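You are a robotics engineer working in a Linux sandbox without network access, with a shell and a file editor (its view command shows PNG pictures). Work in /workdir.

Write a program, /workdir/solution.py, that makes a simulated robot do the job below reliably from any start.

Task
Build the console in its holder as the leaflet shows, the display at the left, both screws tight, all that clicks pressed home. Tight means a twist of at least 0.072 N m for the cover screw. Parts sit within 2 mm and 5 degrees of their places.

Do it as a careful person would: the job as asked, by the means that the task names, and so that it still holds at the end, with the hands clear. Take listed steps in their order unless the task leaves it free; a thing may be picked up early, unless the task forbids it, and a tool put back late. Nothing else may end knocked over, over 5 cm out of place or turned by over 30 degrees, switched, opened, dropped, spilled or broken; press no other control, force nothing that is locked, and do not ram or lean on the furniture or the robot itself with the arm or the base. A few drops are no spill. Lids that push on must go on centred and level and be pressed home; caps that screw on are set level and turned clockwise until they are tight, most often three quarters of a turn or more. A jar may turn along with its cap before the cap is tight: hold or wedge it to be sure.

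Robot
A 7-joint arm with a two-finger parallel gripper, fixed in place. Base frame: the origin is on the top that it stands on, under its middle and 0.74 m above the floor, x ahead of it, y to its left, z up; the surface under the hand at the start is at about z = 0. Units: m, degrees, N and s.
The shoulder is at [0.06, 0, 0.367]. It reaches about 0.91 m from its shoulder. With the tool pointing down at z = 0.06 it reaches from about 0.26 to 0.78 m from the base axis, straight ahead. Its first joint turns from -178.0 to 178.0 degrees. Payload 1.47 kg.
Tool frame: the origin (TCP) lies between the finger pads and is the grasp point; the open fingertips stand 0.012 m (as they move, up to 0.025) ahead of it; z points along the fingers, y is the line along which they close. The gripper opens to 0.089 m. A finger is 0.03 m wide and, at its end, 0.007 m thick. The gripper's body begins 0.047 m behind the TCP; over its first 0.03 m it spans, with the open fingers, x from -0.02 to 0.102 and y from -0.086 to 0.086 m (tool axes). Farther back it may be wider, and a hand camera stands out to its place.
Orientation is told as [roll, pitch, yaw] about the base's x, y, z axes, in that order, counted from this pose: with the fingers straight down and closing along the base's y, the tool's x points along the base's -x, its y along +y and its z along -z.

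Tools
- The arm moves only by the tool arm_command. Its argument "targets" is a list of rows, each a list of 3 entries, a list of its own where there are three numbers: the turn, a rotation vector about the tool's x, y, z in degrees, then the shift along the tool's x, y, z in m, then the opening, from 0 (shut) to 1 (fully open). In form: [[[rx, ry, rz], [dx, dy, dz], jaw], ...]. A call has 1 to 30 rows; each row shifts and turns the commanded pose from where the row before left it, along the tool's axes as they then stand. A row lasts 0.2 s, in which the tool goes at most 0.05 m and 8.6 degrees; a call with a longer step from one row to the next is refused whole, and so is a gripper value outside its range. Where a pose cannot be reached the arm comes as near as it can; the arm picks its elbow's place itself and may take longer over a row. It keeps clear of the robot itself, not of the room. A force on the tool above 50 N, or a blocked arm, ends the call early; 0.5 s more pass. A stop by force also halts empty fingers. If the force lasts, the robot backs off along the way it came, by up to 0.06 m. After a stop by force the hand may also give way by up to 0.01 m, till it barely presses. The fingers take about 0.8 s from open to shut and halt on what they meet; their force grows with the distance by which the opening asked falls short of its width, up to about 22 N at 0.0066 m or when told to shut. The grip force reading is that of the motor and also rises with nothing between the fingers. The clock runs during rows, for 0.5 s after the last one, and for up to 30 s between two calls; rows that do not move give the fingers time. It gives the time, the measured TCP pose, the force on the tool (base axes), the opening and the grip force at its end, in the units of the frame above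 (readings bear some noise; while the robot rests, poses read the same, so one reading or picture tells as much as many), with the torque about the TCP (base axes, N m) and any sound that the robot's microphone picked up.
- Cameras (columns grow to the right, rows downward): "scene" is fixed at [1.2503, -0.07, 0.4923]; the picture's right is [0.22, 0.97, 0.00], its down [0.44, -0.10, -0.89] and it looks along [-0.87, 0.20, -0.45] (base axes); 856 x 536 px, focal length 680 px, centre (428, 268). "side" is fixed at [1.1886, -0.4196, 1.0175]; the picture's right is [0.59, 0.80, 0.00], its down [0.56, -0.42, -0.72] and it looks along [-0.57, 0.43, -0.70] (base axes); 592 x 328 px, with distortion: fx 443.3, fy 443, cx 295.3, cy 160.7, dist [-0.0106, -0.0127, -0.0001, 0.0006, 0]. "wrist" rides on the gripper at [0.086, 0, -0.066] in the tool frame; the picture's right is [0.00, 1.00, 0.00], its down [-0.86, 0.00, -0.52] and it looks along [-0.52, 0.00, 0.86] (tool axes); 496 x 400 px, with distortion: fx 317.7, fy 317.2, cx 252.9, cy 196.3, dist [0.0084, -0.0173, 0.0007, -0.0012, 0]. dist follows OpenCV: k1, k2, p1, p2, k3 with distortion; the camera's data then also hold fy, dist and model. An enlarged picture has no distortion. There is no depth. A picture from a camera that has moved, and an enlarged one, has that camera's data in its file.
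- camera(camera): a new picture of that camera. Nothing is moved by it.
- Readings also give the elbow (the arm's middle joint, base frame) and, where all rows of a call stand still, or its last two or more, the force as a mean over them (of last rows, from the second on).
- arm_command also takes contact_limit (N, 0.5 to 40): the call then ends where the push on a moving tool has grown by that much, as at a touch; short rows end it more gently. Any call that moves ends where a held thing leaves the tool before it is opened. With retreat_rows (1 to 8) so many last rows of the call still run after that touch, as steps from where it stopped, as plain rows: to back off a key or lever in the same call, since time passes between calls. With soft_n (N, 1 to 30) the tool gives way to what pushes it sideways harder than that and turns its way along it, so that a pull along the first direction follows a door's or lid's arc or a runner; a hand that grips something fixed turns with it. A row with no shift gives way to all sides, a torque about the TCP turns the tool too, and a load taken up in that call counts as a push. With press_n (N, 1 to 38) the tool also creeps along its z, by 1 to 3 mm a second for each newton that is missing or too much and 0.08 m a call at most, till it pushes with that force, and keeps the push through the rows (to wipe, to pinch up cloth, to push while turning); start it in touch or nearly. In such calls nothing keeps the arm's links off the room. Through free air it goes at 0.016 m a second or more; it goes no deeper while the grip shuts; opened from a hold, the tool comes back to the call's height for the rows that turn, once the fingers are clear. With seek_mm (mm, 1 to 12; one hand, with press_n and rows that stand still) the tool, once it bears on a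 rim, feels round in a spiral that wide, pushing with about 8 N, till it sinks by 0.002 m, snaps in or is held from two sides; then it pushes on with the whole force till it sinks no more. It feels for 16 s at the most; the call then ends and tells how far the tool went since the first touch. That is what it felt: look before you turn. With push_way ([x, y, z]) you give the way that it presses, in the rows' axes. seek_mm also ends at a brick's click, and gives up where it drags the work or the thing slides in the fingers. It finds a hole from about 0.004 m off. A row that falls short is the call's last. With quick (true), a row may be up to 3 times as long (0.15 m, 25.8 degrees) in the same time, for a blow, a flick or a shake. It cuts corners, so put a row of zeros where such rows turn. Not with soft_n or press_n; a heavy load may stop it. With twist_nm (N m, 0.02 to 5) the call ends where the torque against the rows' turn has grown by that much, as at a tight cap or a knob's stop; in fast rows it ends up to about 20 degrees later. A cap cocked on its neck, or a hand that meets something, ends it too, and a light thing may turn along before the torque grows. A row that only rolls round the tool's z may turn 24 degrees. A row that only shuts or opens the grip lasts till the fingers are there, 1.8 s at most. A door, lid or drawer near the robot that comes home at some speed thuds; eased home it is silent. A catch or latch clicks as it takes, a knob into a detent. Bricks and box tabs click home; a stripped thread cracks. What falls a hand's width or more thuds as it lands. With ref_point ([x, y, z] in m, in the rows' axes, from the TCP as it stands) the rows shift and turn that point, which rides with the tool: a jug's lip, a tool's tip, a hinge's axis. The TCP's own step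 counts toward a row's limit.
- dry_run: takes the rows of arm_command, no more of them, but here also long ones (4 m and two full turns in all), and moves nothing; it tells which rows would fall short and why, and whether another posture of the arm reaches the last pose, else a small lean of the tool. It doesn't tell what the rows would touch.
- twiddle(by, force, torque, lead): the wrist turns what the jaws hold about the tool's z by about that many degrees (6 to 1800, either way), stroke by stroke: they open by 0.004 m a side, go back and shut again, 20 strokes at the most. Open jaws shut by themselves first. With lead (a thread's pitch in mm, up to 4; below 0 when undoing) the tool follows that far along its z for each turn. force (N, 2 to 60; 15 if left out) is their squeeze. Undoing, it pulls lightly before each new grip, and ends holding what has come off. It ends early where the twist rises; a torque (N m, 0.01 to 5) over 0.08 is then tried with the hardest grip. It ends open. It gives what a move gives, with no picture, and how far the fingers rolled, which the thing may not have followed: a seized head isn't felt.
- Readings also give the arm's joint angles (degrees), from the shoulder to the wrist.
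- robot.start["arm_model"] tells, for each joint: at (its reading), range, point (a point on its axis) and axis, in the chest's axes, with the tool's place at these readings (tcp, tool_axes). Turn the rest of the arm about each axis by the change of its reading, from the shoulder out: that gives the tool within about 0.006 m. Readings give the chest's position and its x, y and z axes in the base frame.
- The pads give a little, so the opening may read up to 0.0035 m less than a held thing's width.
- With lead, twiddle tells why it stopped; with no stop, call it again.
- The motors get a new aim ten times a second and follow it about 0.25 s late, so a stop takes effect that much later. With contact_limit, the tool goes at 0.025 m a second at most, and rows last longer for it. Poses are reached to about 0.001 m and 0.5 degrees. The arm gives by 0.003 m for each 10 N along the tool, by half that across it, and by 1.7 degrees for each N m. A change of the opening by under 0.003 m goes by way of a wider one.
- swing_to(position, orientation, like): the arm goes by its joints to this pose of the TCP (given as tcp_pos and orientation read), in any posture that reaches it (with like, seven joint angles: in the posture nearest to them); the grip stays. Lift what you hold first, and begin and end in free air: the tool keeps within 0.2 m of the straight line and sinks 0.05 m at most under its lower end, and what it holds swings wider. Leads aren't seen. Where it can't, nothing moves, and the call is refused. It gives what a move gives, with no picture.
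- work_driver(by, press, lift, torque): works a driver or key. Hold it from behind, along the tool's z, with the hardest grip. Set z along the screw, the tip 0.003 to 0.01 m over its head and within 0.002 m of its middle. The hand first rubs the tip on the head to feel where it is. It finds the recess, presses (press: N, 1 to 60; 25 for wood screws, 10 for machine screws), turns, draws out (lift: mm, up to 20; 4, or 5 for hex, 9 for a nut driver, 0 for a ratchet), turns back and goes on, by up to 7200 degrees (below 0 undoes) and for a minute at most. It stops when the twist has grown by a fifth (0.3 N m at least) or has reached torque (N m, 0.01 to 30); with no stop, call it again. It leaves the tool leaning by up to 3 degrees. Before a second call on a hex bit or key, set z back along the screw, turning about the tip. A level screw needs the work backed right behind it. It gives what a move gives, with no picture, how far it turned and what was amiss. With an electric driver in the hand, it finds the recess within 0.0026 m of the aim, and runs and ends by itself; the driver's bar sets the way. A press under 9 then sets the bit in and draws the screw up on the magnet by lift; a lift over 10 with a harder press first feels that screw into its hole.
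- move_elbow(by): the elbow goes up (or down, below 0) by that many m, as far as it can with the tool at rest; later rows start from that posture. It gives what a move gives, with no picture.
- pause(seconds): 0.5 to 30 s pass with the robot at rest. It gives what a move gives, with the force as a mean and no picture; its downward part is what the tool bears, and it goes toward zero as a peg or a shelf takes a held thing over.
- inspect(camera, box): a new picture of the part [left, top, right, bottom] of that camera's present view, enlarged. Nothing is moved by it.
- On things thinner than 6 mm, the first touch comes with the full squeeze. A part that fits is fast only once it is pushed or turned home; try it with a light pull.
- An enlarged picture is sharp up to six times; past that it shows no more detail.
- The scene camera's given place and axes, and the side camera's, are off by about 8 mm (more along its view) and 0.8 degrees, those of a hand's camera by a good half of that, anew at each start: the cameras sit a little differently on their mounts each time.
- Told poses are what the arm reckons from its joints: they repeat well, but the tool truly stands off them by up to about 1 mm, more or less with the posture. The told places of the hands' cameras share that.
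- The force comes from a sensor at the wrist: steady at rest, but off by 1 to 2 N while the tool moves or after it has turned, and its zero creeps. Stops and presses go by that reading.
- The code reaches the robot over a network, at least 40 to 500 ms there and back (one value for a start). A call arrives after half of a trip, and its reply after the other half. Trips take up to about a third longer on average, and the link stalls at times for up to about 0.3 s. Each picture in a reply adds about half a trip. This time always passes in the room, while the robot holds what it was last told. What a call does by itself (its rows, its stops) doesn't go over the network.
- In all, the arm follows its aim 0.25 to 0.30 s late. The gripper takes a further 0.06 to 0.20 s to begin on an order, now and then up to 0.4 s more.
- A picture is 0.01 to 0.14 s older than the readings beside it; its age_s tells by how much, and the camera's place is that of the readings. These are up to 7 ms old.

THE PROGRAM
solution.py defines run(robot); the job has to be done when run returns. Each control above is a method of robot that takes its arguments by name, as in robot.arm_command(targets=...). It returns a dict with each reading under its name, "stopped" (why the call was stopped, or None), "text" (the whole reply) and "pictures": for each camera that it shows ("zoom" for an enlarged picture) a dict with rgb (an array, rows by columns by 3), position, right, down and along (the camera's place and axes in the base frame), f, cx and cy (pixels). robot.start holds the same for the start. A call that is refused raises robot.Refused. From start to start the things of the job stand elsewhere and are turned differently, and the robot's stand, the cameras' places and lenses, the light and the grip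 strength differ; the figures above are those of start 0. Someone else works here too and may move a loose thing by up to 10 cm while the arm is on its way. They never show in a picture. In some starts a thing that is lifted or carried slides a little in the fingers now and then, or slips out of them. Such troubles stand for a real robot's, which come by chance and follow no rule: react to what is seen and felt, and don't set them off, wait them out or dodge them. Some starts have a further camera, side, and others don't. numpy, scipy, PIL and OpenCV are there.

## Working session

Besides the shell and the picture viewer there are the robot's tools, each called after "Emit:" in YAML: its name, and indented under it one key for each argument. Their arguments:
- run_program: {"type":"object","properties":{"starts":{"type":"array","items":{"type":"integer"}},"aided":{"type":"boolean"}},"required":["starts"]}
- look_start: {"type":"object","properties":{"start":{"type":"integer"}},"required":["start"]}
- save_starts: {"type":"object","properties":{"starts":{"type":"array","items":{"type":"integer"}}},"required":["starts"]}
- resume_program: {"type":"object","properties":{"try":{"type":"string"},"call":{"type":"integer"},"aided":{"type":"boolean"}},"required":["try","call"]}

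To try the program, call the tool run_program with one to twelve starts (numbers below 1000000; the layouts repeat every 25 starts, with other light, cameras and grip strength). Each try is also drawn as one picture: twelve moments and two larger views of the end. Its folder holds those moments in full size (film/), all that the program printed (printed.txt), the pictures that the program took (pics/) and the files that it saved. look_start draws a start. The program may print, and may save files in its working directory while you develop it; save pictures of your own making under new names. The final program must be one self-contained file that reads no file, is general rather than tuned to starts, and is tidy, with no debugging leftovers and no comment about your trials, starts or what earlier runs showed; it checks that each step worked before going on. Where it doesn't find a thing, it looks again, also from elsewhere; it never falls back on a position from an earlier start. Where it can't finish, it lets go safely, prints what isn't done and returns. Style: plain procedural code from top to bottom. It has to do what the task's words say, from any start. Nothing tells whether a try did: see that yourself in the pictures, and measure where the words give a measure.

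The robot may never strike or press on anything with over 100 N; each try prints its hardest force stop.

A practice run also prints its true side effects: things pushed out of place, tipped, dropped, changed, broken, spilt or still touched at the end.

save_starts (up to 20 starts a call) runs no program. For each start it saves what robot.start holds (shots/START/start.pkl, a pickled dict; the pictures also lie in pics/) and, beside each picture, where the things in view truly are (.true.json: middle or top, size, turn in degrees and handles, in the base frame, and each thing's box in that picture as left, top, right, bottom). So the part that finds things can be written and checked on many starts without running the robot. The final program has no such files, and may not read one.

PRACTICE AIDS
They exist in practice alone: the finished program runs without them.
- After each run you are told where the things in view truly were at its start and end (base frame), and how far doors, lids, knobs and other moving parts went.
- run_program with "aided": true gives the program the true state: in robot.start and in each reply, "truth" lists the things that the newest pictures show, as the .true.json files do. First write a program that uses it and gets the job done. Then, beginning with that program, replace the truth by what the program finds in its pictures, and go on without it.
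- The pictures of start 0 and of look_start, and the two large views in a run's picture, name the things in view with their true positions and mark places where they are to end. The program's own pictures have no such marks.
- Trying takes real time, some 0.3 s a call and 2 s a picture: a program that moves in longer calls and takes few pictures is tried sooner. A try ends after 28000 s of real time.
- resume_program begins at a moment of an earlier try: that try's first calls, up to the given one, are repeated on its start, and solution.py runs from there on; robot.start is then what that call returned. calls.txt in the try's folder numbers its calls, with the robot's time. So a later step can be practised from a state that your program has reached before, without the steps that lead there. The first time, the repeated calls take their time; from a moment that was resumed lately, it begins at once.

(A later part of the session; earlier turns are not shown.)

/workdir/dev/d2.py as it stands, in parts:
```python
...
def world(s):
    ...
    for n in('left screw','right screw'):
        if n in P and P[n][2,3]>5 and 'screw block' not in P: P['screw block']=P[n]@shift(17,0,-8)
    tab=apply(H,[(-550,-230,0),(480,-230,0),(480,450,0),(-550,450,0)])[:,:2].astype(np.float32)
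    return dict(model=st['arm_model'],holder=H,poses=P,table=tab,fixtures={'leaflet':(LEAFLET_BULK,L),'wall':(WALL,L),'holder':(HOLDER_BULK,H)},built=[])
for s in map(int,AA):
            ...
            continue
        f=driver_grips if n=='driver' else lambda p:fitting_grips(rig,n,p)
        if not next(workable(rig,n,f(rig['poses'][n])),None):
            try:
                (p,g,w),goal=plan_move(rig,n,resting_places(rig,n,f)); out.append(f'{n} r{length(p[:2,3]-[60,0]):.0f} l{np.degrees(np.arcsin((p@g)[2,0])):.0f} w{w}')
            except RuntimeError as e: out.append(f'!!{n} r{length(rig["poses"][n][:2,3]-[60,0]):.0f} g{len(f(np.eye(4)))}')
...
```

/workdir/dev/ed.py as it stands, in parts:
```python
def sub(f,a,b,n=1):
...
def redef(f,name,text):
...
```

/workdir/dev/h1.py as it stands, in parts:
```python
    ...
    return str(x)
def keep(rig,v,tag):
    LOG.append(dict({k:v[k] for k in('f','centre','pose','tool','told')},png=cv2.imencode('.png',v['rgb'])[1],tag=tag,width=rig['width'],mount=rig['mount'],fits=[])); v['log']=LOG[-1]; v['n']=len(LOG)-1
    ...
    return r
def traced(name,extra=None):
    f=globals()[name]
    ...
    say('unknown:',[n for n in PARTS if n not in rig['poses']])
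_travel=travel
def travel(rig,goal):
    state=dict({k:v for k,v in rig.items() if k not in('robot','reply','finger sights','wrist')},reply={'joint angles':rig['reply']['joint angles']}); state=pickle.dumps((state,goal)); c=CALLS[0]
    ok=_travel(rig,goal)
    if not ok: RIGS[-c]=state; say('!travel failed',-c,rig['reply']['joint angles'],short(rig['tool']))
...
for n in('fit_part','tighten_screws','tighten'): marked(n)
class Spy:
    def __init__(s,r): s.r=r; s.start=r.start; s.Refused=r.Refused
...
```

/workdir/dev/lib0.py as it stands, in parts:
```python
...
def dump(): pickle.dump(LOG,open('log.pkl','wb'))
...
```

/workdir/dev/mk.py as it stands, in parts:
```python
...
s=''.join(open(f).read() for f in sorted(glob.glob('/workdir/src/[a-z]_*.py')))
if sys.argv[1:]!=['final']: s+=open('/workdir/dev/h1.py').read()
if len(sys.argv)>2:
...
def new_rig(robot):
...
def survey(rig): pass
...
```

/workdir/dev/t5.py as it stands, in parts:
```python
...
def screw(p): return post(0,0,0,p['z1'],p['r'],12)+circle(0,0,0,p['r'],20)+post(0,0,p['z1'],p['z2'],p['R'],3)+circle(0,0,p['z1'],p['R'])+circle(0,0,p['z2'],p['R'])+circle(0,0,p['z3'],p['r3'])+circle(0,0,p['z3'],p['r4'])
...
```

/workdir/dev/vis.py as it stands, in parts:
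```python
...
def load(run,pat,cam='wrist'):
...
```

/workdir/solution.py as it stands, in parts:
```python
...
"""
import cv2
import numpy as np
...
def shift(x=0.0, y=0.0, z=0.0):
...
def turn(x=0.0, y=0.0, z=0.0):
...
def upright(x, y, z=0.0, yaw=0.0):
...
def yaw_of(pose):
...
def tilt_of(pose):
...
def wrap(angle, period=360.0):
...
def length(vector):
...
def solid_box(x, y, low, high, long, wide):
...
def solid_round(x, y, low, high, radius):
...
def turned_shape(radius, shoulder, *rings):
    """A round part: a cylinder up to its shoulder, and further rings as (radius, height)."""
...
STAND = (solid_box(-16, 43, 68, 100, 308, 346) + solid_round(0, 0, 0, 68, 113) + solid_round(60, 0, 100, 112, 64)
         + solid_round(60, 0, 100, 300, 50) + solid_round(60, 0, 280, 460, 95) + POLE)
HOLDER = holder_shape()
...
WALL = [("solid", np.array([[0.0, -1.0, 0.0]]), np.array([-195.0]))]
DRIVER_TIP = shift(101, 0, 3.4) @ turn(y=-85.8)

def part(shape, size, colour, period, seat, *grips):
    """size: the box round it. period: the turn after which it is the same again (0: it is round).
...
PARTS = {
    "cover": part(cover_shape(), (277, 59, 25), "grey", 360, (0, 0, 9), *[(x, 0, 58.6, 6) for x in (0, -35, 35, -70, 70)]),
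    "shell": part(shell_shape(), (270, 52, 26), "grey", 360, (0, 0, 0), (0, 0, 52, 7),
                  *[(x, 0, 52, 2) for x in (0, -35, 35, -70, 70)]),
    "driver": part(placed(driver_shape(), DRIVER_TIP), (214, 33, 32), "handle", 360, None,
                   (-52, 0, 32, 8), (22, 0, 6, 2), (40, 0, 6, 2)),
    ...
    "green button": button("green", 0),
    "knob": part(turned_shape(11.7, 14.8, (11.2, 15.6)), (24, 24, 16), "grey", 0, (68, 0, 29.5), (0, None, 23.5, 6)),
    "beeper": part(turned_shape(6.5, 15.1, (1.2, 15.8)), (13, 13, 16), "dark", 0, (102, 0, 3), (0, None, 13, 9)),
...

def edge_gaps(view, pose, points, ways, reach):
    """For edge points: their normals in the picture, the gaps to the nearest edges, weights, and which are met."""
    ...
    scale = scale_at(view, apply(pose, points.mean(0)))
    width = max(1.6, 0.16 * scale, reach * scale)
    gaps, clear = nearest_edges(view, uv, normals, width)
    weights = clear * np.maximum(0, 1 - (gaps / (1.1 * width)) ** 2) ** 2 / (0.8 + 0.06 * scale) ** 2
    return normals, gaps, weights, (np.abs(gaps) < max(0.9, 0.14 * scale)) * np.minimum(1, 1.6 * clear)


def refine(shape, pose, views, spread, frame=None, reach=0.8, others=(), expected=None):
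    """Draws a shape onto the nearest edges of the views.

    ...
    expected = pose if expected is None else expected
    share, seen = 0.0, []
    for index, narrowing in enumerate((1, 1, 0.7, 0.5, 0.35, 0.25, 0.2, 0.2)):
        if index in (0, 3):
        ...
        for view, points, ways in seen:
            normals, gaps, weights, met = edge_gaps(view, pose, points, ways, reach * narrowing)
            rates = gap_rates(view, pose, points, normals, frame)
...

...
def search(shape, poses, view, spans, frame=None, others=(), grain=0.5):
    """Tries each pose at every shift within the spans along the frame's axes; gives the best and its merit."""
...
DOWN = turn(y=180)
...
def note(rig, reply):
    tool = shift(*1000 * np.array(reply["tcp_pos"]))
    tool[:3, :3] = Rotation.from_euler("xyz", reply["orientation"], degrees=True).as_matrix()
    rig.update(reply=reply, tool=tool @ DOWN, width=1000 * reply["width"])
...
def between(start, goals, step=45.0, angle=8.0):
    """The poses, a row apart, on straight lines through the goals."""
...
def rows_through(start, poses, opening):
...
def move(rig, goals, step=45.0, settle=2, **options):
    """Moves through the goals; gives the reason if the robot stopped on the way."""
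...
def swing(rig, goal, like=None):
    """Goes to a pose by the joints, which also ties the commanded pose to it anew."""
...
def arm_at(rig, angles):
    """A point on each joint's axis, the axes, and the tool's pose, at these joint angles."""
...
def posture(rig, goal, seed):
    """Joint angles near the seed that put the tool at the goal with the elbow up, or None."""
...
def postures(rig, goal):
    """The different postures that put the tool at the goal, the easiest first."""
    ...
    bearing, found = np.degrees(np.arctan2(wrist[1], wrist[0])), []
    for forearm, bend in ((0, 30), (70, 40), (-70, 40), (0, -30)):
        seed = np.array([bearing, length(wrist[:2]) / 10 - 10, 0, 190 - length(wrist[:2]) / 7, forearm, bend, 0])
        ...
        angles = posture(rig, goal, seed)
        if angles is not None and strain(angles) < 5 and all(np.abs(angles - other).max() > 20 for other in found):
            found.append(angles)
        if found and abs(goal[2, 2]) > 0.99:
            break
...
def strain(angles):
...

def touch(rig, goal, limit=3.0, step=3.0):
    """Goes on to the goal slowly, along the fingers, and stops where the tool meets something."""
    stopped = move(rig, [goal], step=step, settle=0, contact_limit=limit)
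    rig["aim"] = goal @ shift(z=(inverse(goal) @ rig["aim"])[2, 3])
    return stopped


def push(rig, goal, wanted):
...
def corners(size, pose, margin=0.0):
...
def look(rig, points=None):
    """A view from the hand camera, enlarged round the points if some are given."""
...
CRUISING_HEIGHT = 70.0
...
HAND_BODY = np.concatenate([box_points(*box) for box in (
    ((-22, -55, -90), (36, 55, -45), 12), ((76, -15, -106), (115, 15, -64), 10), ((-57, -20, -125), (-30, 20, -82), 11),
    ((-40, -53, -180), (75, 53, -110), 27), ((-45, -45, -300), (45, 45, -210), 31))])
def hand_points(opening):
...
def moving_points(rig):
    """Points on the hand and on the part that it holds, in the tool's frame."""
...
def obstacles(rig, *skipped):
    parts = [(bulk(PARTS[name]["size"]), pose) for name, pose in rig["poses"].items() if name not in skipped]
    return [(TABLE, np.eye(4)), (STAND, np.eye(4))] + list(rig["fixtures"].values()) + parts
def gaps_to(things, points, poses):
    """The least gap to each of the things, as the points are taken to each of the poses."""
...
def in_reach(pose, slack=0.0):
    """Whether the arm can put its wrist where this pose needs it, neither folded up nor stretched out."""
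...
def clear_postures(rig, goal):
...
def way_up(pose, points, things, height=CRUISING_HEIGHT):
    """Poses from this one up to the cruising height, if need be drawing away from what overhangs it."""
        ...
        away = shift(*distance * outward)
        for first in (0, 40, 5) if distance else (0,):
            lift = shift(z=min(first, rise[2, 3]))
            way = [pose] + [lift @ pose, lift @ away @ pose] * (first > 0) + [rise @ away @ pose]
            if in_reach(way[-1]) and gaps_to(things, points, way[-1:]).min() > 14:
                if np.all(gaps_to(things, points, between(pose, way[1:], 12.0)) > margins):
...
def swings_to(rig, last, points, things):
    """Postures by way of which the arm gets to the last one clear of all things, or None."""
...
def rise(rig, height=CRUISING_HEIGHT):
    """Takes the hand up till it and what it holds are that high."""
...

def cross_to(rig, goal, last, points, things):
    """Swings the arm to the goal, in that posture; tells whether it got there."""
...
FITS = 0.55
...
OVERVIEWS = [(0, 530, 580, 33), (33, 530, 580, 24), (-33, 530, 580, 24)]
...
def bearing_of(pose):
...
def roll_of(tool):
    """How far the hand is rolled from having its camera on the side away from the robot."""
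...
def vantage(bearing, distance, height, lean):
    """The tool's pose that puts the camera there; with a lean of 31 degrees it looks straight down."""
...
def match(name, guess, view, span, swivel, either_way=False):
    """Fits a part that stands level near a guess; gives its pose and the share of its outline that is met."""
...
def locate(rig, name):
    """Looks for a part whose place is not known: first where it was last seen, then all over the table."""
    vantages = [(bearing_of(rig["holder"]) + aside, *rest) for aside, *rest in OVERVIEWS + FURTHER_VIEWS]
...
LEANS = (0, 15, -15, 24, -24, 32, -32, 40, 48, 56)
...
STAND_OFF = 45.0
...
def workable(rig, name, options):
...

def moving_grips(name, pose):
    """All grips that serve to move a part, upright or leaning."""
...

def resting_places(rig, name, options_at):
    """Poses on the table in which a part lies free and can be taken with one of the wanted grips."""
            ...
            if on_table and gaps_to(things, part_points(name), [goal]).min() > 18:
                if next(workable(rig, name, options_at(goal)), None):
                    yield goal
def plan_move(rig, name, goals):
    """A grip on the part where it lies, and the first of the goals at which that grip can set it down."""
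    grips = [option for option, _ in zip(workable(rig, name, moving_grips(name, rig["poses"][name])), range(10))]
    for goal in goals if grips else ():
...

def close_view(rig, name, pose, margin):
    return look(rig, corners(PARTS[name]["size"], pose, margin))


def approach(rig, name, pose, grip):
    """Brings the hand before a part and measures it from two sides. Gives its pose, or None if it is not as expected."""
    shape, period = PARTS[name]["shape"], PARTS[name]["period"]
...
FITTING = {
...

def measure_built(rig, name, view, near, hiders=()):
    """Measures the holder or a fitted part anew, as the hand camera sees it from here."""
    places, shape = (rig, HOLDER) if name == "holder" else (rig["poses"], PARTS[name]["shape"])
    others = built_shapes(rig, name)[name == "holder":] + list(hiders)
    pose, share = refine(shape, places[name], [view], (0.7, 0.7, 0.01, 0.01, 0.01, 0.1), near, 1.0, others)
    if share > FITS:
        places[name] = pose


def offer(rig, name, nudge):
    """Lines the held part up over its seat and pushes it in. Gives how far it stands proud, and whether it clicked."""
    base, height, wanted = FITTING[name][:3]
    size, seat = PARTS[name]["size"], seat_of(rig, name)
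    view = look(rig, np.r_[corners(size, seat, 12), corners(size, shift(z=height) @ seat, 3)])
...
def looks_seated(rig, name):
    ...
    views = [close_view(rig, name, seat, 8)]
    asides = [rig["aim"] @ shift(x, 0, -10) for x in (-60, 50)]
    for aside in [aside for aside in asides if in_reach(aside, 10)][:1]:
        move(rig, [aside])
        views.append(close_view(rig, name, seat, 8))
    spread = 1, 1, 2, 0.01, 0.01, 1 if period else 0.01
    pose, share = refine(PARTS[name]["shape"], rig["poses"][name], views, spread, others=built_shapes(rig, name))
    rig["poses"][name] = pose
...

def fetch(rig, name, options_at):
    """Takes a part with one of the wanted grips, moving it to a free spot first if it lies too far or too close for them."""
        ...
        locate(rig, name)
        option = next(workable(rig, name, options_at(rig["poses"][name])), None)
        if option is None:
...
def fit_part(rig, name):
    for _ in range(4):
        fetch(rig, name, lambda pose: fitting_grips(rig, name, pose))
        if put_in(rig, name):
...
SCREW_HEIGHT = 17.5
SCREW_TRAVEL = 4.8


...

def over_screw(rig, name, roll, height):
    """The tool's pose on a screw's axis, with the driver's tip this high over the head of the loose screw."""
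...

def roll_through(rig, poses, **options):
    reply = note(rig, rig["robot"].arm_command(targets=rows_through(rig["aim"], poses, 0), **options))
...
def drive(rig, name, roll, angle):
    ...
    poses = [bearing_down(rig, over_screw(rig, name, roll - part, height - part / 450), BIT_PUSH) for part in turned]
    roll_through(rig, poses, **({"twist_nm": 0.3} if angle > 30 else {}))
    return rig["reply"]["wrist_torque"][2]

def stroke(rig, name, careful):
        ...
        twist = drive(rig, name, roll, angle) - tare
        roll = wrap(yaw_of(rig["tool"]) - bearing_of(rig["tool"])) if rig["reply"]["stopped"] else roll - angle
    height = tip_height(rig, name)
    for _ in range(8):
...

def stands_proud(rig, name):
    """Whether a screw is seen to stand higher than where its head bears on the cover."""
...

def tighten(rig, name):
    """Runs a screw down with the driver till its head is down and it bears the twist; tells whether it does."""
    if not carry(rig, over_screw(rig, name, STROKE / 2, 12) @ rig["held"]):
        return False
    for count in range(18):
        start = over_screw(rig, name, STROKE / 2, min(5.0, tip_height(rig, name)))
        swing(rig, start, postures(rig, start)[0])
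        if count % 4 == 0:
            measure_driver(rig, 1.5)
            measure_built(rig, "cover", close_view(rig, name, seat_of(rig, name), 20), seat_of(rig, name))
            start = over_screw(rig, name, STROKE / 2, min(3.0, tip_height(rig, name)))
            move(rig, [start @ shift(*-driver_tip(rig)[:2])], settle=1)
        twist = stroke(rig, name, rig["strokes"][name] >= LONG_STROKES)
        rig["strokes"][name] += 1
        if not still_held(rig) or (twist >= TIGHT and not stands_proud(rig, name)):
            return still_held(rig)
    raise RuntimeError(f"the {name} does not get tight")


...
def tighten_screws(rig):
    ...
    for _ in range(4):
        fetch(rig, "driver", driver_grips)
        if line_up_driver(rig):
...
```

View /workdir/view/m1.jpg

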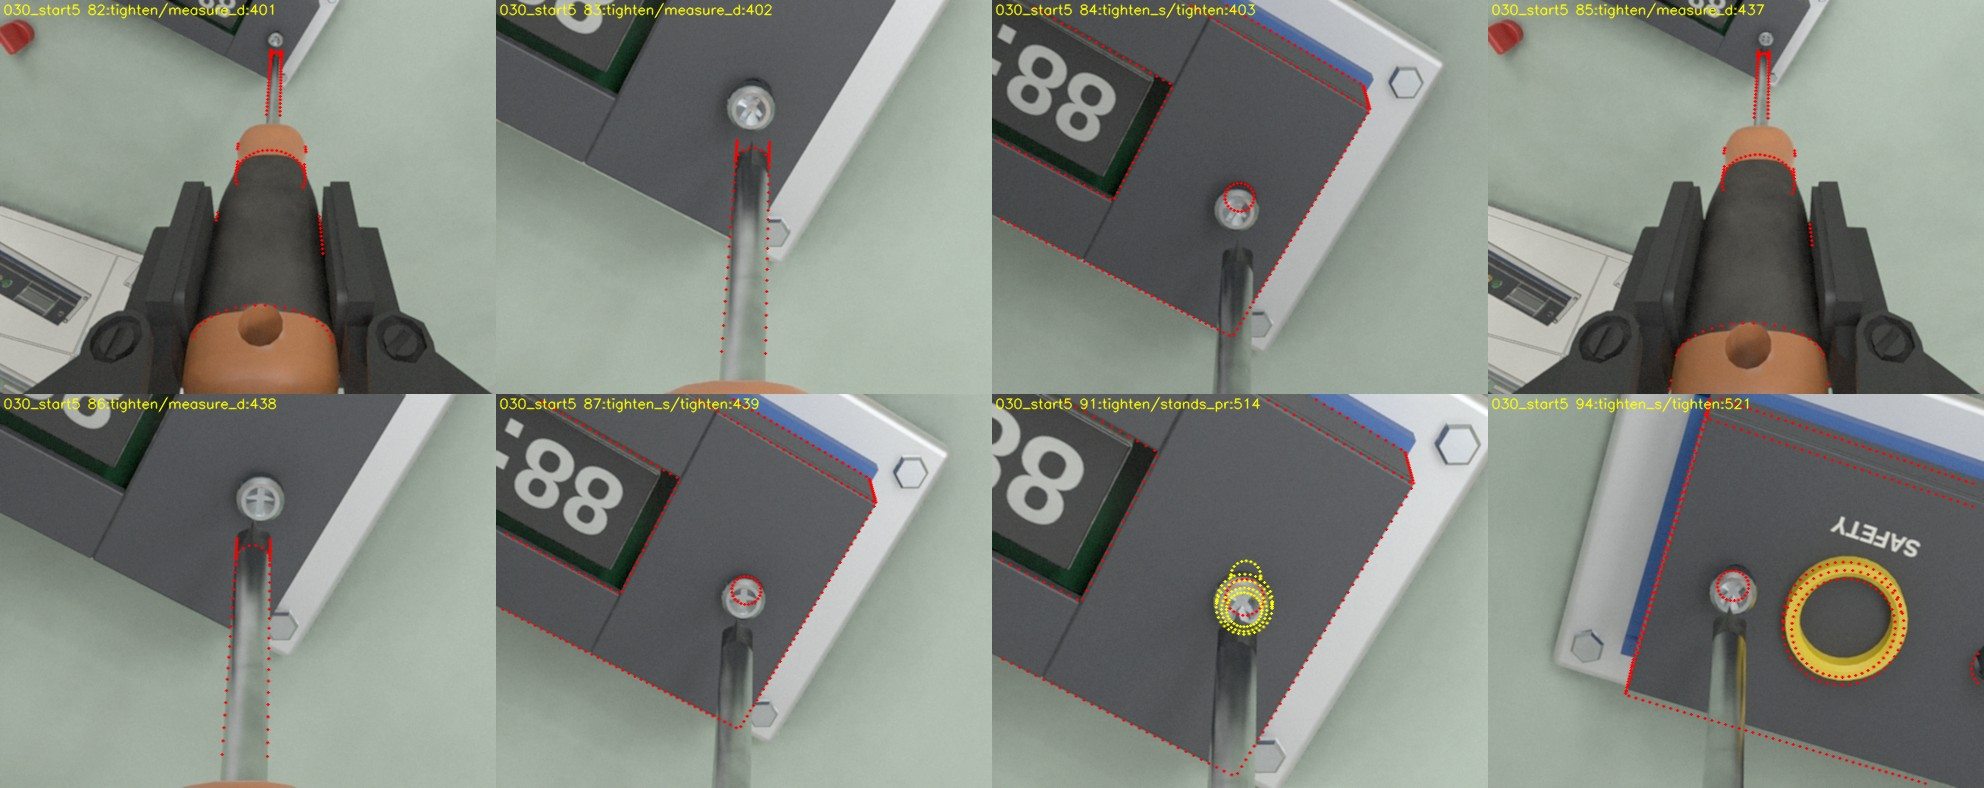

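```bash
cd /workdir; python - <<'E'
exec(open('/workdir/dev/ed.py').read())
# knob tolerance
sub('c_parts','DRIVER_TIP = ','FLUTED_KNOB = turned_shape(11.7, 14.8, (11.2, 15.6))\nDRIVER_TIP = ')
sub('c_parts','part(turned_shape(11.7, 14.8, (11.2, 15.6)),','part(FLUTED_KNOB,')
sub('d_fit','def edge_gaps(view, pose, points, ways, reach):','def edge_gaps(view, pose, points, ways, reach, slack=0.14):')
sub('d_fit','width = max(1.6, 0.16 * scale, reach * scale)','width = max(1.6, 1.15 * slack * scale, reach * scale)')
sub('d_fit','max(0.9, 0.14 * scale)','max(0.9, slack * scale)')
sub('d_fit','edge_gaps(view, pose, points, ways, reach * narrowing)','edge_gaps(view, pose, points, ways, reach * narrowing, slack)')
sub('d_fit','    share, seen = 0.0, []\n','    share, seen, slack = 0.0, [], 0.35 if shape is FLUTED_KNOB else 0.14\n')
# touch along any line
redef('e_arm','touch','''
def touch(rig, goal, limit=3.0, step=3.0):
    """Goes on to the goal slowly, and stops where the tool meets something."""
    way = (goal - rig["aim"])[:3, 3] / length((goal - rig["aim"])[:3, 3])
    move(rig, [goal], step=step, settle=0, contact_limit=limit)
    rig["aim"] = shift(*way * (way @ (rig["aim"] - goal)[:3, 3])) @ goal
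''')
# postures
sub('e_arm','((0, 30), (70, 40), (-70, 40), (0, -30))','((0, 30), (70, 40), (-70, 40), (0, -30), (140, -60), (-140, -60))')
sub('e_arm','if found and abs(goal[2, 2]) > 0.99:','if found and strain(found[-1]) < 0.8:')
sub('e_arm','strain(angles) < 5 and','strain(angles) < 2.2 + tilt_of(goal @ DOWN) / 14 and')
redef('f_route','bulk','''
def bulk(name):
    long, wide, high = PARTS[name]["size"]
    if name == "cover":
        return [item for item in PARTS[name]["shape"] if item[0] == "solid"]
    return solid_round(0, 0, 0, high, long / 2) if long == wide else solid_box(0, 0, 0, high, long, wide)
''')
sub('f_route','bulk(PARTS[name]["size"])','bulk(name)'); sub('h_grip','bulk(PARTS[name]["size"])','bulk(name)')
sub('f_route','''        for first in (0, 40, 5) if distance else (0,):
            lift = shift(z=min(first, rise[2, 3]))
            way = [pose] + [lift @ pose, lift @ away @ pose] * (first > 0) + [rise @ away @ pose]
''','''        for first in (40, 8) if distance else (0,):
            lift = shift(z=min(first, rise[2, 3]))
            way = [pose] + [lift @ pose, lift @ away @ pose] * (first > 0) + [rise @ away @ pose]
''')
redef('f_route','cross_to','''
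def cross_to(rig, goal, stops):
    """Swings the arm through these postures, the last of which is the goal's; tells whether it got there."""
    for angles in stops:
        first = np.array(rig["reply"]["joint angles"])
        stages = np.linspace(first, angles, int(np.abs(angles - first)[:6].max() / 70) + 2)
        for start, end in zip(stages, stages[1:]):
            pose = goal if np.allclose(end, stops[-1]) else arm_at(rig, end)[2]
            try:
                stopped = swing(rig, pose, end)
            except rig["robot"].Refused:
                stopped = move(rig, [arm_at(rig, part)[2] for part in np.linspace(start, end, 13)[1:-1]] + [pose], settle=1)
            if stopped or np.abs(end - rig["reply"]["joint angles"]).max() > 30:
                return False
    return True
''')
redef('f_route','travel','''
def travel(rig, goal, onward=None):
    """Takes the hand and what it holds to a pose: up, across by the joints, and down. Tells whether it got there.

    The arm arrives in a posture from which it can go on to the onward pose.
    """
    points, things = moving_points(rig), obstacles(rig, rig["holding"])
    finals = clear_postures(rig, goal if onward is None else onward)
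    finals.sort(key=lambda angles: strain(angles) + length(angles - rig["reply"]["joint angles"]) / (60 if rig["holding"] else 400))
    for height in (CRUISING_HEIGHT, 150.0, 230.0):
        way = way_up(goal, points, things, height)
        for final in finals if way else ():
            rise(rig, height)
            above = posture(rig, way[-1], final)
            stops = None if above is None else swings_to(rig, above, points, things)
            if stops and cross_to(rig, way[-1], stops):
                return not move(rig, way[-2::-1], step=30.0, settle=1) and length((rig["tool"] - goal)[:3, 3]) < 4
            if rig["holding"] and not still_held(rig):
                return False
    return False
''')
# approach
redef('h_grip','approach','''
def asides(rig, tool):
    """Poses near this one from which the camera sees the same spot from another side."""
    points, things, seeds = hand_points(rig["width"]), obstacles(rig), postures(rig, tool)[:1]
    poses = [tool @ shift(x, 0, -25) for x in (-60, 50)]
    return [pose for pose in poses if in_reach(pose, 8) and any(posture(rig, pose, seed) is not None for seed in seeds)
            and gaps_to(things, points, between(tool, [pose], 20)).min() > 8]


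def shapes_near(rig, name, pose):
    """What may hide some of a part that has this pose."""
    return [(PARTS[other]["shape"], place) for other, place in rig["poses"].items()
            if other != name and length((place - pose)[:2, 3]) < (PARTS[name]["size"][0] + PARTS[other]["size"][0]) / 2 + 20]


def approach(rig, name, pose, grip):
    """Brings the hand before a part and measures it from two sides. Gives its pose, or None if it is not as expected."""
    shape, size, period = (PARTS[name][key] for key in ("shape", "size", "period"))
    before = pose @ grip @ shift(z=-STAND_OFF)
    if not any(travel(rig, tool, pose @ grip) for tool in asides(rig, before) + [before]):
        return None
    views = [close_view(rig, name, pose, 14)]
    found, share = match(name, pose, views[0], (12, 12), 90 if name == "safety tag" else 6, either_way=True)
    if share > FITS - 0.1 and length(corners(size, found) - corners(size, pose)).max() < 7:
        move(rig, [before, found @ grip @ shift(z=-30)])
        views.append(close_view(rig, name, found, 4))
        found, share = refine(shape, found, views, (3, 3, 1, 0.01, 0.01, 3 if period else 0.01), reach=1.2)
        if share > FITS + 0.05:
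            return found
    rig["poses"][name] = found if share > FITS + 0.05 else pose
    if share <= FITS + 0.05:
        rig["misses"].append((size, pose))
        forget(rig, name)
    return None
''')
redef('h_grip','close_view','''
def close_view(rig, name, pose, margin):
    view = look(rig, corners(PARTS[name]["size"], pose, margin))
    view["hiders"] += shapes_near(rig, name, pose)
    return view
''')
# building
redef('i_build','fitting_grips','''
def fitting_grips(rig, name):
    """The grips with which a part can be put in its seat, each with its width and handicap.

    They are upright, but for those on a screw: that needs no push, and would not stand safely if it were set down.
    """
    place, _, width, height = PARTS[name]["grips"][0]
    seat, grips = seat_of(rig, name), []
    for yaw in (0, 180):
        grip = grip_pose(place + FITTING[name][4], yaw, width, height)
        if roll_of(seat @ grip) < 165 and gaps_to([(STAND, np.eye(4))], HAND_BODY, [seat @ grip])[0] > 15:
            grips.append((grip, width, (roll_of(seat @ grip) / 140) ** 3))
    for lean in LEANS[1:] if name.endswith("screw") else ():
        options = [(seat, grip_pose(0, yaw, width, height - 0.5, lean), width, 0) for yaw in range(0, 360, 15)]
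        grips += [(grip, width, 0.3) for _, grip, _ in islice(workable(rig, name, options), 1)]
    return grips
''')
sub('a_head','import cv2','from itertools import islice\n\nimport cv2')
sub('h_grip','''[option for option, _ in zip(workable(rig, name, moving_grips(name, rig["poses"][name])), range(10))]''','''list(islice(workable(rig, name, moving_grips(name, rig["poses"][name])), 10))''')
sub('h_grip','def moving_grips(','''def ways_to_take(name, pose, grips):
    """These grips on a part, from each side from which it is the same."""
    return [(pose @ turn(z=spin), *grip) for grip in grips for spin in range(0, 360, PARTS[name]["period"] or 15)]


def moving_grips(''')
sub('h_grip','def resting_places(rig, name, options_at):','def resting_places(rig, name, grips):')
sub('h_grip','options_at(goal)','ways_to_take(name, goal, grips)')
sub('i_build','def fetch(rig, name, options_at):','def fetch(rig, name, grips):')
sub('i_build','options_at(rig["poses"][name])','ways_to_take(name, rig["poses"][name], grips)')
sub('i_build','resting_places(rig, name, options_at)','resting_places(rig, name, grips)')
sub('i_build','lambda pose: fitting_grips(rig, name, pose)','fitting_grips(rig, name)')
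redef('j_screw','driver_grips','')
sub('j_screw','fetch(rig, "driver", driver_grips)','fetch(rig, "driver", [(FROM_BEHIND, 33, 0)])')
redef('i_build','measure_built','''
def measure_built(rig, name, view, near, hiders=()):
    """Measures the holder or a fitted part anew, as the hand camera sees it from here."""
    places, shape = (rig, HOLDER) if name == "holder" else (rig["poses"], PARTS[name]["shape"])
    others = built_shapes(rig, name)[name == "holder":] + list(hiders)
    pose, share = refine(shape, places[name], [view], (0.7, 0.7, 0.01, 0.01, 0.01, 0.05), near, 1.0, others)
    if 0 < share < 0.8:
        moved = search(shape, [places[name]], view, (3, 3, 0), near, others, grain=0.3)[0]
        moved, better = refine(shape, moved, [view], (0.7, 0.7, 0.01, 0.01, 0.01, 0.05), near, 0.7, others)
        pose, share = (moved, better) if better > share + 0.08 else (pose, share)
    if share > FITS:
        places[name] = pose
''')
sub('i_build','''    asides = [rig["aim"] @ shift(x, 0, -10) for x in (-60, 50)]
    for aside in [aside for aside in asides if in_reach(aside, 10)][:1]:
''','''    for aside in asides(rig, rig["aim"])[:1]:
''')
sub('i_build','spread, others=built_shapes(rig, name))','spread, others=[(HOLDER, rig["holder"])])')
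# screws
redef('j_screw','stands_proud','')
sub('j_screw','SCREW_TRAVEL = 4.8\n','')
redef('j_screw','over_screw','''
def over_screw(rig, name, roll, height, centring=1.2):
    """The tool's pose with the driver's tip this high over the head of the loose screw.

    The hand circles round the tip, but keeps a little nearer to the screw, which draws the tip toward the tool's axis.
    """
    head, tip = seat_of(rig, name) @ shift(z=SCREW_HEIGHT + height), driver_tip(rig)
    tip[:2] *= max(0.0, 1 - centring / (length(tip[:2]) + 1e-9))
    return upright(*head[:3, 3], bearing_of(head) + roll + 180) @ DOWN @ shift(*-tip)
''')
redef('j_screw','roll_through','''
def roll_through(rig, poses):
    reply = note(rig, rig["robot"].arm_command(targets=rows_through(rig["aim"], poses, 0)))
    rig["aim"] = rig["tool"] if reply["stopped"] else poses[-1]
''')
sub('j_screw','roll_through(rig, poses, **({"twist_nm": 0.3} if angle > 30 else {}))','roll_through(rig, poses)')
sub('j_screw','''        roll = wrap(yaw_of(rig["tool"]) - bearing_of(rig["tool"])) if rig["reply"]["stopped"] else roll - angle
''','''        roll -= angle
''')
redef('j_screw','tighten','''
def tighten(rig, name):
    """Runs a screw down with the driver till it bears the twist; tells whether it does."""
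    if not carry(rig, over_screw(rig, name, STROKE / 2, 12) @ rig["held"]):
        return False
    for _ in range(18):
        if not measure_driver(rig, 1.5) or length(driver_tip(rig) - [0, 0, 174]) > 18:
            return False
        seat = seat_of(rig, name)
        measure_built(rig, "cover", look(rig, corners((50, 50, 18), seat)), seat, [(PARTS["driver"]["shape"], rig["tool"] @ rig["held"])])
        move(rig, [over_screw(rig, name, STROKE / 2, min(3.0, tip_height(rig, name)), centring=0)], settle=1)
        twist = stroke(rig, name, rig["strokes"][name] >= LONG_STROKES)
        rig["strokes"][name] += 1
        if twist >= TIGHT or not still_held(rig):
            return twist >= TIGHT
        swing(rig, rig["aim"], postures(rig, rig["aim"])[0])
    raise RuntimeError(f"the {name} does not get tight")
''')
sub('dev/d2.py',"""        f=driver_grips if n=='driver' else lambda p:fitting_grips(rig,n,p)
        if not next(workable(rig,n,f(rig['poses'][n])),None):""","""        gr=[(FROM_BEHIND,33,0)] if n=='driver' else fitting_grips(rig,n); f=lambda p:ways_to_take(n,p,gr)
        o=next(workable(rig,n,f(rig['poses'][n])),None)
        if o and n.endswith('screw') and tilt_of(o[1]@DOWN)>1: out.append(f'[{n} {tilt_of(o[1]@DOWN):.0f}]')
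        if not o:""")
sub('dev/d2.py','resting_places(rig,n,f)','resting_places(rig,n,gr)')
E
export OMP_NUM_THREADS=1 OPENBLAS_NUM_THREADS=1; time (seq 0 24 | xargs -P2 -n13 python dev/d2.py | sort -n | grep -E '!!|screw r|screw [345]')
python dev/mk.py; cat >> solution.py <<'E'
def run(robot):
    rig=new_rig(robot); survey(rig); fetch(rig,'beeper',fitting_grips(dict(rig,poses=dict(rig['poses'],shell=rig['holder'])),'beeper')); rise(rig,200); np.set_printoptions(precision=0)
    def go(q):
        q=np.array(q,float)
        try: swing(rig,arm_at(rig,q)[2],q); print(q,'ok',round(tilt_of(rig['tool']@DOWN))); return 1
        except robot.Refused as e: print(q,'no',round(tilt_of(arm_at(rig,q)[2]@DOWN))); return 0
    for A,B in (([-43,34,2,80,30,103,-148],[5,23,-17,118,-167,-78,-6]),([-23,15,0,102,0,62,-135],[-30,10,-2,150,-88,-59,2])):
        go(A); print('direct'); go(B); go(A); print('steps')
        for q in np.linspace(A,B,5)[1:]: go(q)
        for q in np.linspace(B,A,4)[1:]: go(q)
        for q in (B,A): print(cross_to(rig,arm_at(rig,np.array(q))[2],[np.array(q)]),rig['reply']['joint angles'])
E
```

```text
10 3s shell r713 l15 w52; green button r118 l56 w14; yellow button r213 l-15 w14; [left screw 15]; [right screw 56]; (no driver); window r789 l40 w71.5
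15 2s [left screw 32]; [right screw 56]; window r809 l40 w71.5; !!knob r556 g48
real	0m34.751s
user	0m59.627s
sys	0m0.270s
```

Emit:
run_program:
  starts: [0]
  aided: true

```text
start 0: the program crashed; ended at 61 s after 64 calls; force stops 0; side effects: none; picture: runs/032_start0/film.png
truly, at the start (base frame, m): console shell middle [0.235, 0.291, 0.013], turned -93.0 degrees; display board middle [0.158, 0.011, 0.008], turned 71.0 degrees; key board middle [0.357, -0.049, 0.017], turned 45.0 degrees; console cover middle [0.538, 0.21, 0.013], turned -4.0 degrees; green button middle [0.707, 0.077, 0.011], turned -99.0 degrees; yellow button middle [0.581, -0.098, 0.011], turned 97.0 degrees; red button middle [0.587, 0.298, 0.011], turned 78.0 degrees; cover screw middle [0.798, 0.135, 0.017], turned 0.0 degrees; cover screw middle [0.72, 0.155, 0.009], turned -165.0 degrees; beeper middle [0.442, 0.045, 0.008], turned -129.0 degrees; display window middle [0.066, 0.275, 0.005], turned -83.0 degrees; speed knob middle [0.763, 0.082, 0.008], turned 44.0 degrees; safety tag middle [0.583, 0.006, 0.012], turned 49.0 degrees
truly, at the end (base frame, m): console shell middle [0.235, 0.291, 0.013], turned -93.0 degrees; display board middle [0.158, 0.011, 0.008], turned 71.0 degrees; key board middle [0.357, -0.049, 0.017], turned 45.0 degrees; console cover middle [0.538, 0.21, 0.013], turned -4.0 degrees; green button middle [0.707, 0.077, 0.011], turned -99.0 degrees; yellow button middle [0.581, -0.098, 0.011], turned 97.0 degrees; red button middle [0.587, 0.298, 0.011], turned 78.0 degrees; cover screw middle [0.798, 0.135, 0.017], turned 0.0 degrees; cover screw middle [0.72, 0.155, 0.009], turned -165.0 degrees; beeper middle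 [0.442, 0.045, 0.008], turned -129.0 degrees; display window middle [0.066, 0.275, 0.005], turned -83.0 degrees; speed knob middle [0.763, 0.082, 0.008], turned 44.0 degrees; safety tag middle [0.583, 0.006, 0.012], turned 49.0 degrees; console leaflet middle [0.516, 0.465, 0.133], turned -2.0 degrees
Traceback (most recent call last):
  File "solution.py", line 1860, in run
    rig=new_rig(robot); survey(rig); fetch(rig,'beeper',fitting_grips(dict(rig,poses=dict(rig['poses'],shell=rig['holder'])),'beeper')); rise(rig,200); np.set_printoptions(precision=0)
                                     ~~~~~^^^^^^^^^^^^^^^^^^^^^^^^^^^^^^^^^^^^^^^^^^^^^^^^^^^^^^^^^^^^^^^^^^^^^^^^^^^^^^^^^^^^^^^^^^^^^
  File "solution.py", line 1804, in g
    try: r=f(*a,**k)
           ~^^^^^^^^
  File "solution.py", line 1525, in fetch
    elif take(rig, name, *option):
         ~~~~^^^^^^^^^^^^^^^^^^^^
  File "solution.py", line 1804, in g
    try: r=f(*a,**k)
           ~^^^^^^^^
  File "solution.py", line 1302, in take
    found = approach(rig, name, pose, grip)
  File "solution.py", line 1804, in g
    try: r=f(*a,**k)
           ~^^^^^^^^
  File "solution.py", line 1281, in approach
    if not any(travel(rig, tool, pose @ grip) for tool in asides(rig, before) + [before]):
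           ~~~^^^^^^^^^^^^^^^^^^^^^^^^^^^^^^^^^^^^^^^^^^^^^^^^^^^^^^^^^^^^^^^^^^^^^^^^^^^
  File "solution.py", line 1281, in <genexpr>
    if not any(travel(rig, tool, pose @ grip) for tool in asides(rig, before) + [before]):
               ~~~~~~^^^^^^^^^^^^^^^^^^^^^^^^
TypeError: travel() takes 2 positional arguments but 3 were given
```

```bash
cd /workdir; python - <<'E'
exec(open('/workdir/dev/ed.py').read())
sub('dev/h1.py','def travel(rig,goal):','def travel(rig,goal,*a):'); sub('dev/h1.py','ok=_travel(rig,goal)','ok=_travel(rig,goal,*a)')
sub('solution.py/'[:-1].replace('solution.py','./solution.py'),'def travel(rig,goal):','def travel(rig,goal,*a):'); sub('./solution.py','ok=_travel(rig,goal)','ok=_travel(rig,goal,*a)')
E
cat > dev/d3.py <<'E'
"""kinematic smoke test of the whole job: d3.py LAYOUTS"""
import sys; BB=sys.argv[1:]; sys.argv=['x']
exec(open('/workdir/dev/d2.py').read())
import os, traceback
class Refused(Exception): pass
class Fake:
    Refused=Refused
    def __init__(s,st): s.start=st; s.q=np.array(st['joint angles']); s.m={'model':st['arm_model']}; r={}; note(r,st); s.T=r['tool']; s.w=88.9; s.obj=0; s.t=0; s.turned=0
    def rep(s,stop=None):
        if stop: OUT.append('STOP '+'/'.join(STACK[-3:]))
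        return {'tcp_pos':s.T[:3,3]/1000,'orientation':Rotation.from_matrix((s.T@DOWN)[:3,:3]).as_euler('xyz',degrees=True),'width':s.w/1000,'stopped':stop,'joint angles':s.q.round(1).tolist(),'force':[0,0,0],'wrist_torque':[0,0,max(0,s.turned-2200)*.006],'text':'','time':s.t}
    def arm_command(s,targets,**k):
        assert 1<=len(targets)<=30,len(targets)
        for r,d,j in targets:
            if length(d)>.05 or length(r)>(24 if length(r[:2])<.3 else 8.6): raise Refused(f'long row {r} {d}')
            T=s.T@shift(*1000*np.array(d))@turn(*r); q=posture(s.m,T,s.q); s.t+=.2
            if q is None: return s.rep('falls short')
            s.T,s.q,s.w=T,q,max(j*88.9,s.obj)
            if 'stroke' in STACK and (r[2]>0 or r[2]>-2): s.turned+=r[2]
            if s.w>s.obj+1: s.obj=0
        return s.rep()
    def swing_to(s,position,orientation,like):
        T=shift(*1000*np.array(position)); T[:3,:3]=Rotation.from_euler('xyz',orientation,degrees=True).as_matrix(); T=T@DOWN; q=posture(s.m,T,like)
        if q is None: q=np.array(like)
        s.T,s.q=T,q; s.t+=2; return s.rep()
def look(rig,points=None): return {'hiders':[],'pose':rig['tool']@rig['mount']}
def refine(shape,pose,*a,**k): return pose,.9
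def search(shape,poses,*a,**k): return poses[len(poses)//2],.9
def match(name,guess,*a,**k): return guess,.9
def measure_driver(rig,s): return True
def push(rig,goal,w): move(rig,[shift(z=5)@goal]); return goal[2,3]+5,True
def locate(rig,name):
    if name not in rig['poses']: OUT.append('lost '+name); rig['poses'][name]=rig['last seen'][name]
_take=take
def take(rig,name,pose,grip,width):
    def sf(rig,o): F.obj=width if o==0 else 0; _sf(rig,o)
    global set_fingers; _sf=set_fingers; set_fingers=sf
    try: return _take(rig,name,pose,grip,width)
    finally: set_fingers=_sf
_tighten=tighten
def tighten(rig,name): F.turned=0; return _tighten(rig,name)
def survey(rig):
    w=world(S%25); rig.update(w); P=rig['poses']; H=rig['holder']; rng=np.random.default_rng(S)
    P.setdefault('driver',H@upright(270,205,-8,180)); P['screw block']=H@shift(345,35,-8)
    for n in('left screw','right screw'): P.setdefault(n,H@shift(362,35,0))
    if 'TOPPLE' in os.environ: topple(rig,rng)
    travel(rig,vantage(bearing_of(H),*OVERVIEWS[0][1:]))
_h=open('/workdir/dev/h1.py').read()
_h=_h[:_h.index('def keep(')]+_h[_h.index('def traced('):_h.index('_spot=')]+_h[_h.index('_travel='):_h.index('class Spy')]
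exec(_h)
for S in map(int,BB):
    OUT=[]; TRACE.clear(); RIGS.clear(); F=Fake(pickle.load(open(f'/workdir/shots/{S%25}/start.pkl','rb'))); _p=print; print=lambda *a:OUT.append(a[0][:70])
    try: run(F)
    except Exception: traceback.print_exc()
    print=_p; print(S,'%.0f'%F.t,sum('!' in l for l in TRACE),OUT[:3],OUT[-1:] if len(OUT)>3 else '',flush=True)
    os.makedirs(f'/workdir/runs/fake_{S}',exist_ok=True); open(f'/workdir/runs/fake_{S}/trace.txt','w').write('\n'.join(TRACE)); pickle.dump(RIGS,open(f'/workdir/runs/fake_{S}/rigs.pkl','wb'))
E
export OMP_NUM_THREADS=1 OPENBLAS_NUM_THREADS=1; time python dev/d3.py 0 9
```

```text
0 705 0 ['The console is built.'] 
9 657 0 ['STOP relocate/set_down/travel', 'The console is built.'] 
real	0m36.670s
user	0m36.320s
sys	0m0.216s
```

Emit:
run_program:
  starts: [0]
  aided: true

```text
start 0: the program ran to its end; ended at 116 s after 106 calls; force stops 0; side effects: cs beeper is still touched; picture: runs/033_start0/film.png
truly, at the start (base frame, m): console shell middle [0.235, 0.291, 0.013], turned -93.0 degrees; display board middle [0.158, 0.011, 0.008], turned 71.0 degrees; key board middle [0.357, -0.049, 0.017], turned 45.0 degrees; console cover middle [0.538, 0.21, 0.013], turned -4.0 degrees; green button middle [0.707, 0.077, 0.011], turned -99.0 degrees; yellow button middle [0.581, -0.098, 0.011], turned 97.0 degrees; red button middle [0.587, 0.298, 0.011], turned 78.0 degrees; cover screw middle [0.798, 0.135, 0.017], turned 0.0 degrees; cover screw middle [0.72, 0.155, 0.009], turned -165.0 degrees; beeper middle [0.442, 0.045, 0.008], turned -129.0 degrees; display window middle [0.066, 0.275, 0.005], turned -83.0 degrees; speed knob middle [0.763, 0.082, 0.008], turned 44.0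 degrees; safety tag middle [0.583, 0.006, 0.012], turned 49.0 degrees
truly, at the end (base frame, m): console shell middle [0.235, 0.291, 0.013], turned -93.0 degrees; display board middle [0.158, 0.011, 0.008], turned 71.0 degrees; key board middle [0.357, -0.049, 0.017], turned 45.0 degrees; console cover middle [0.538, 0.21, 0.013], turned -4.0 degrees; green button middle [0.707, 0.077, 0.011], turned -99.0 degrees; yellow button middle [0.581, -0.098, 0.011], turned 97.0 degrees; red button middle [0.587, 0.298, 0.011], turned 78.0 degrees; cover screw middle [0.798, 0.135, 0.017], turned 0.0 degrees; cover screw middle [0.72, 0.155, 0.009], turned -165.0 degrees; beeper middle [0.563, -0.211, 0.278], turned -104.0 degrees; display window middle [0.066, 0.275, 0.005], turned -83.0 degrees; speed knob middle [0.763, 0.082, 0.008], turned 44.0 degrees; safety tag middle [0.583, 0.006, 0.012], turned 49.0 degrees
[ -43.   34.    2.   80.   30.  103. -148.] ok 48
direct
[   5.   23.  -17.  118. -167.  -78.   -6.] no 38
[ -43.   34.    2.   80.   30.  103. -148.] ok 48
steps
[ -31.   31.   -3.   90.  -19.   58. -112.] ok 18
[-19.  28.  -8.  99. -68.  12. -77.] ok 50
[  -7.   26.  -12.  108. -118.  -33.  -42.] no 36
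[   5.   23.  -17.  118. -167.  -78.   -6.] no 38
[ -11.   27.  -11.  105. -101.  -18.  -53.] no 46
[ -27.   30.   -4.   93.  -36.   43. -101.] ok 32
[ -43.   34.    2.   80.   30.  103. -148.] ok 48
True [5.0, 22.9, -17.1, 118.1, -167.0, -77.9, -6.2]
True [-43.4, 34.0, 2.4, 80.1, 30.0, 102.9, -147.8]
[ -23.   15.    0.  102.    0.   62. -135.] ok 1
direct
[-30.  10.  -2. 150. -88. -59.   2.] no 61
[ -23.   15.    0.  102.    0.   62. -135.] ok 1
steps
[ -25.   14.   -0.  114.  -22.   32. -101.] ok 25
[-26.  12.  -1. 126. -44.   2. -66.] ok 40
[-28.  11.  -2. 138. -66. -29. -32.] no 49
[-30.  10.  -2. 150. -88. -59.   2.] no 61
[-28.  12.  -1. 134. -59. -19. -44.] ok 46
[-25.  13.  -1. 118. -29.  22. -89.] no 31
[ -23.   15.    0.  102.    0.   62. -135.] no 1
True [-31.4, 10.0, -0.5, 149.8, -88.2, -58.7, 2.2]
True [-23.4, 14.7, 0.5, 102.4, -0.3, 61.7, -134.6]
```

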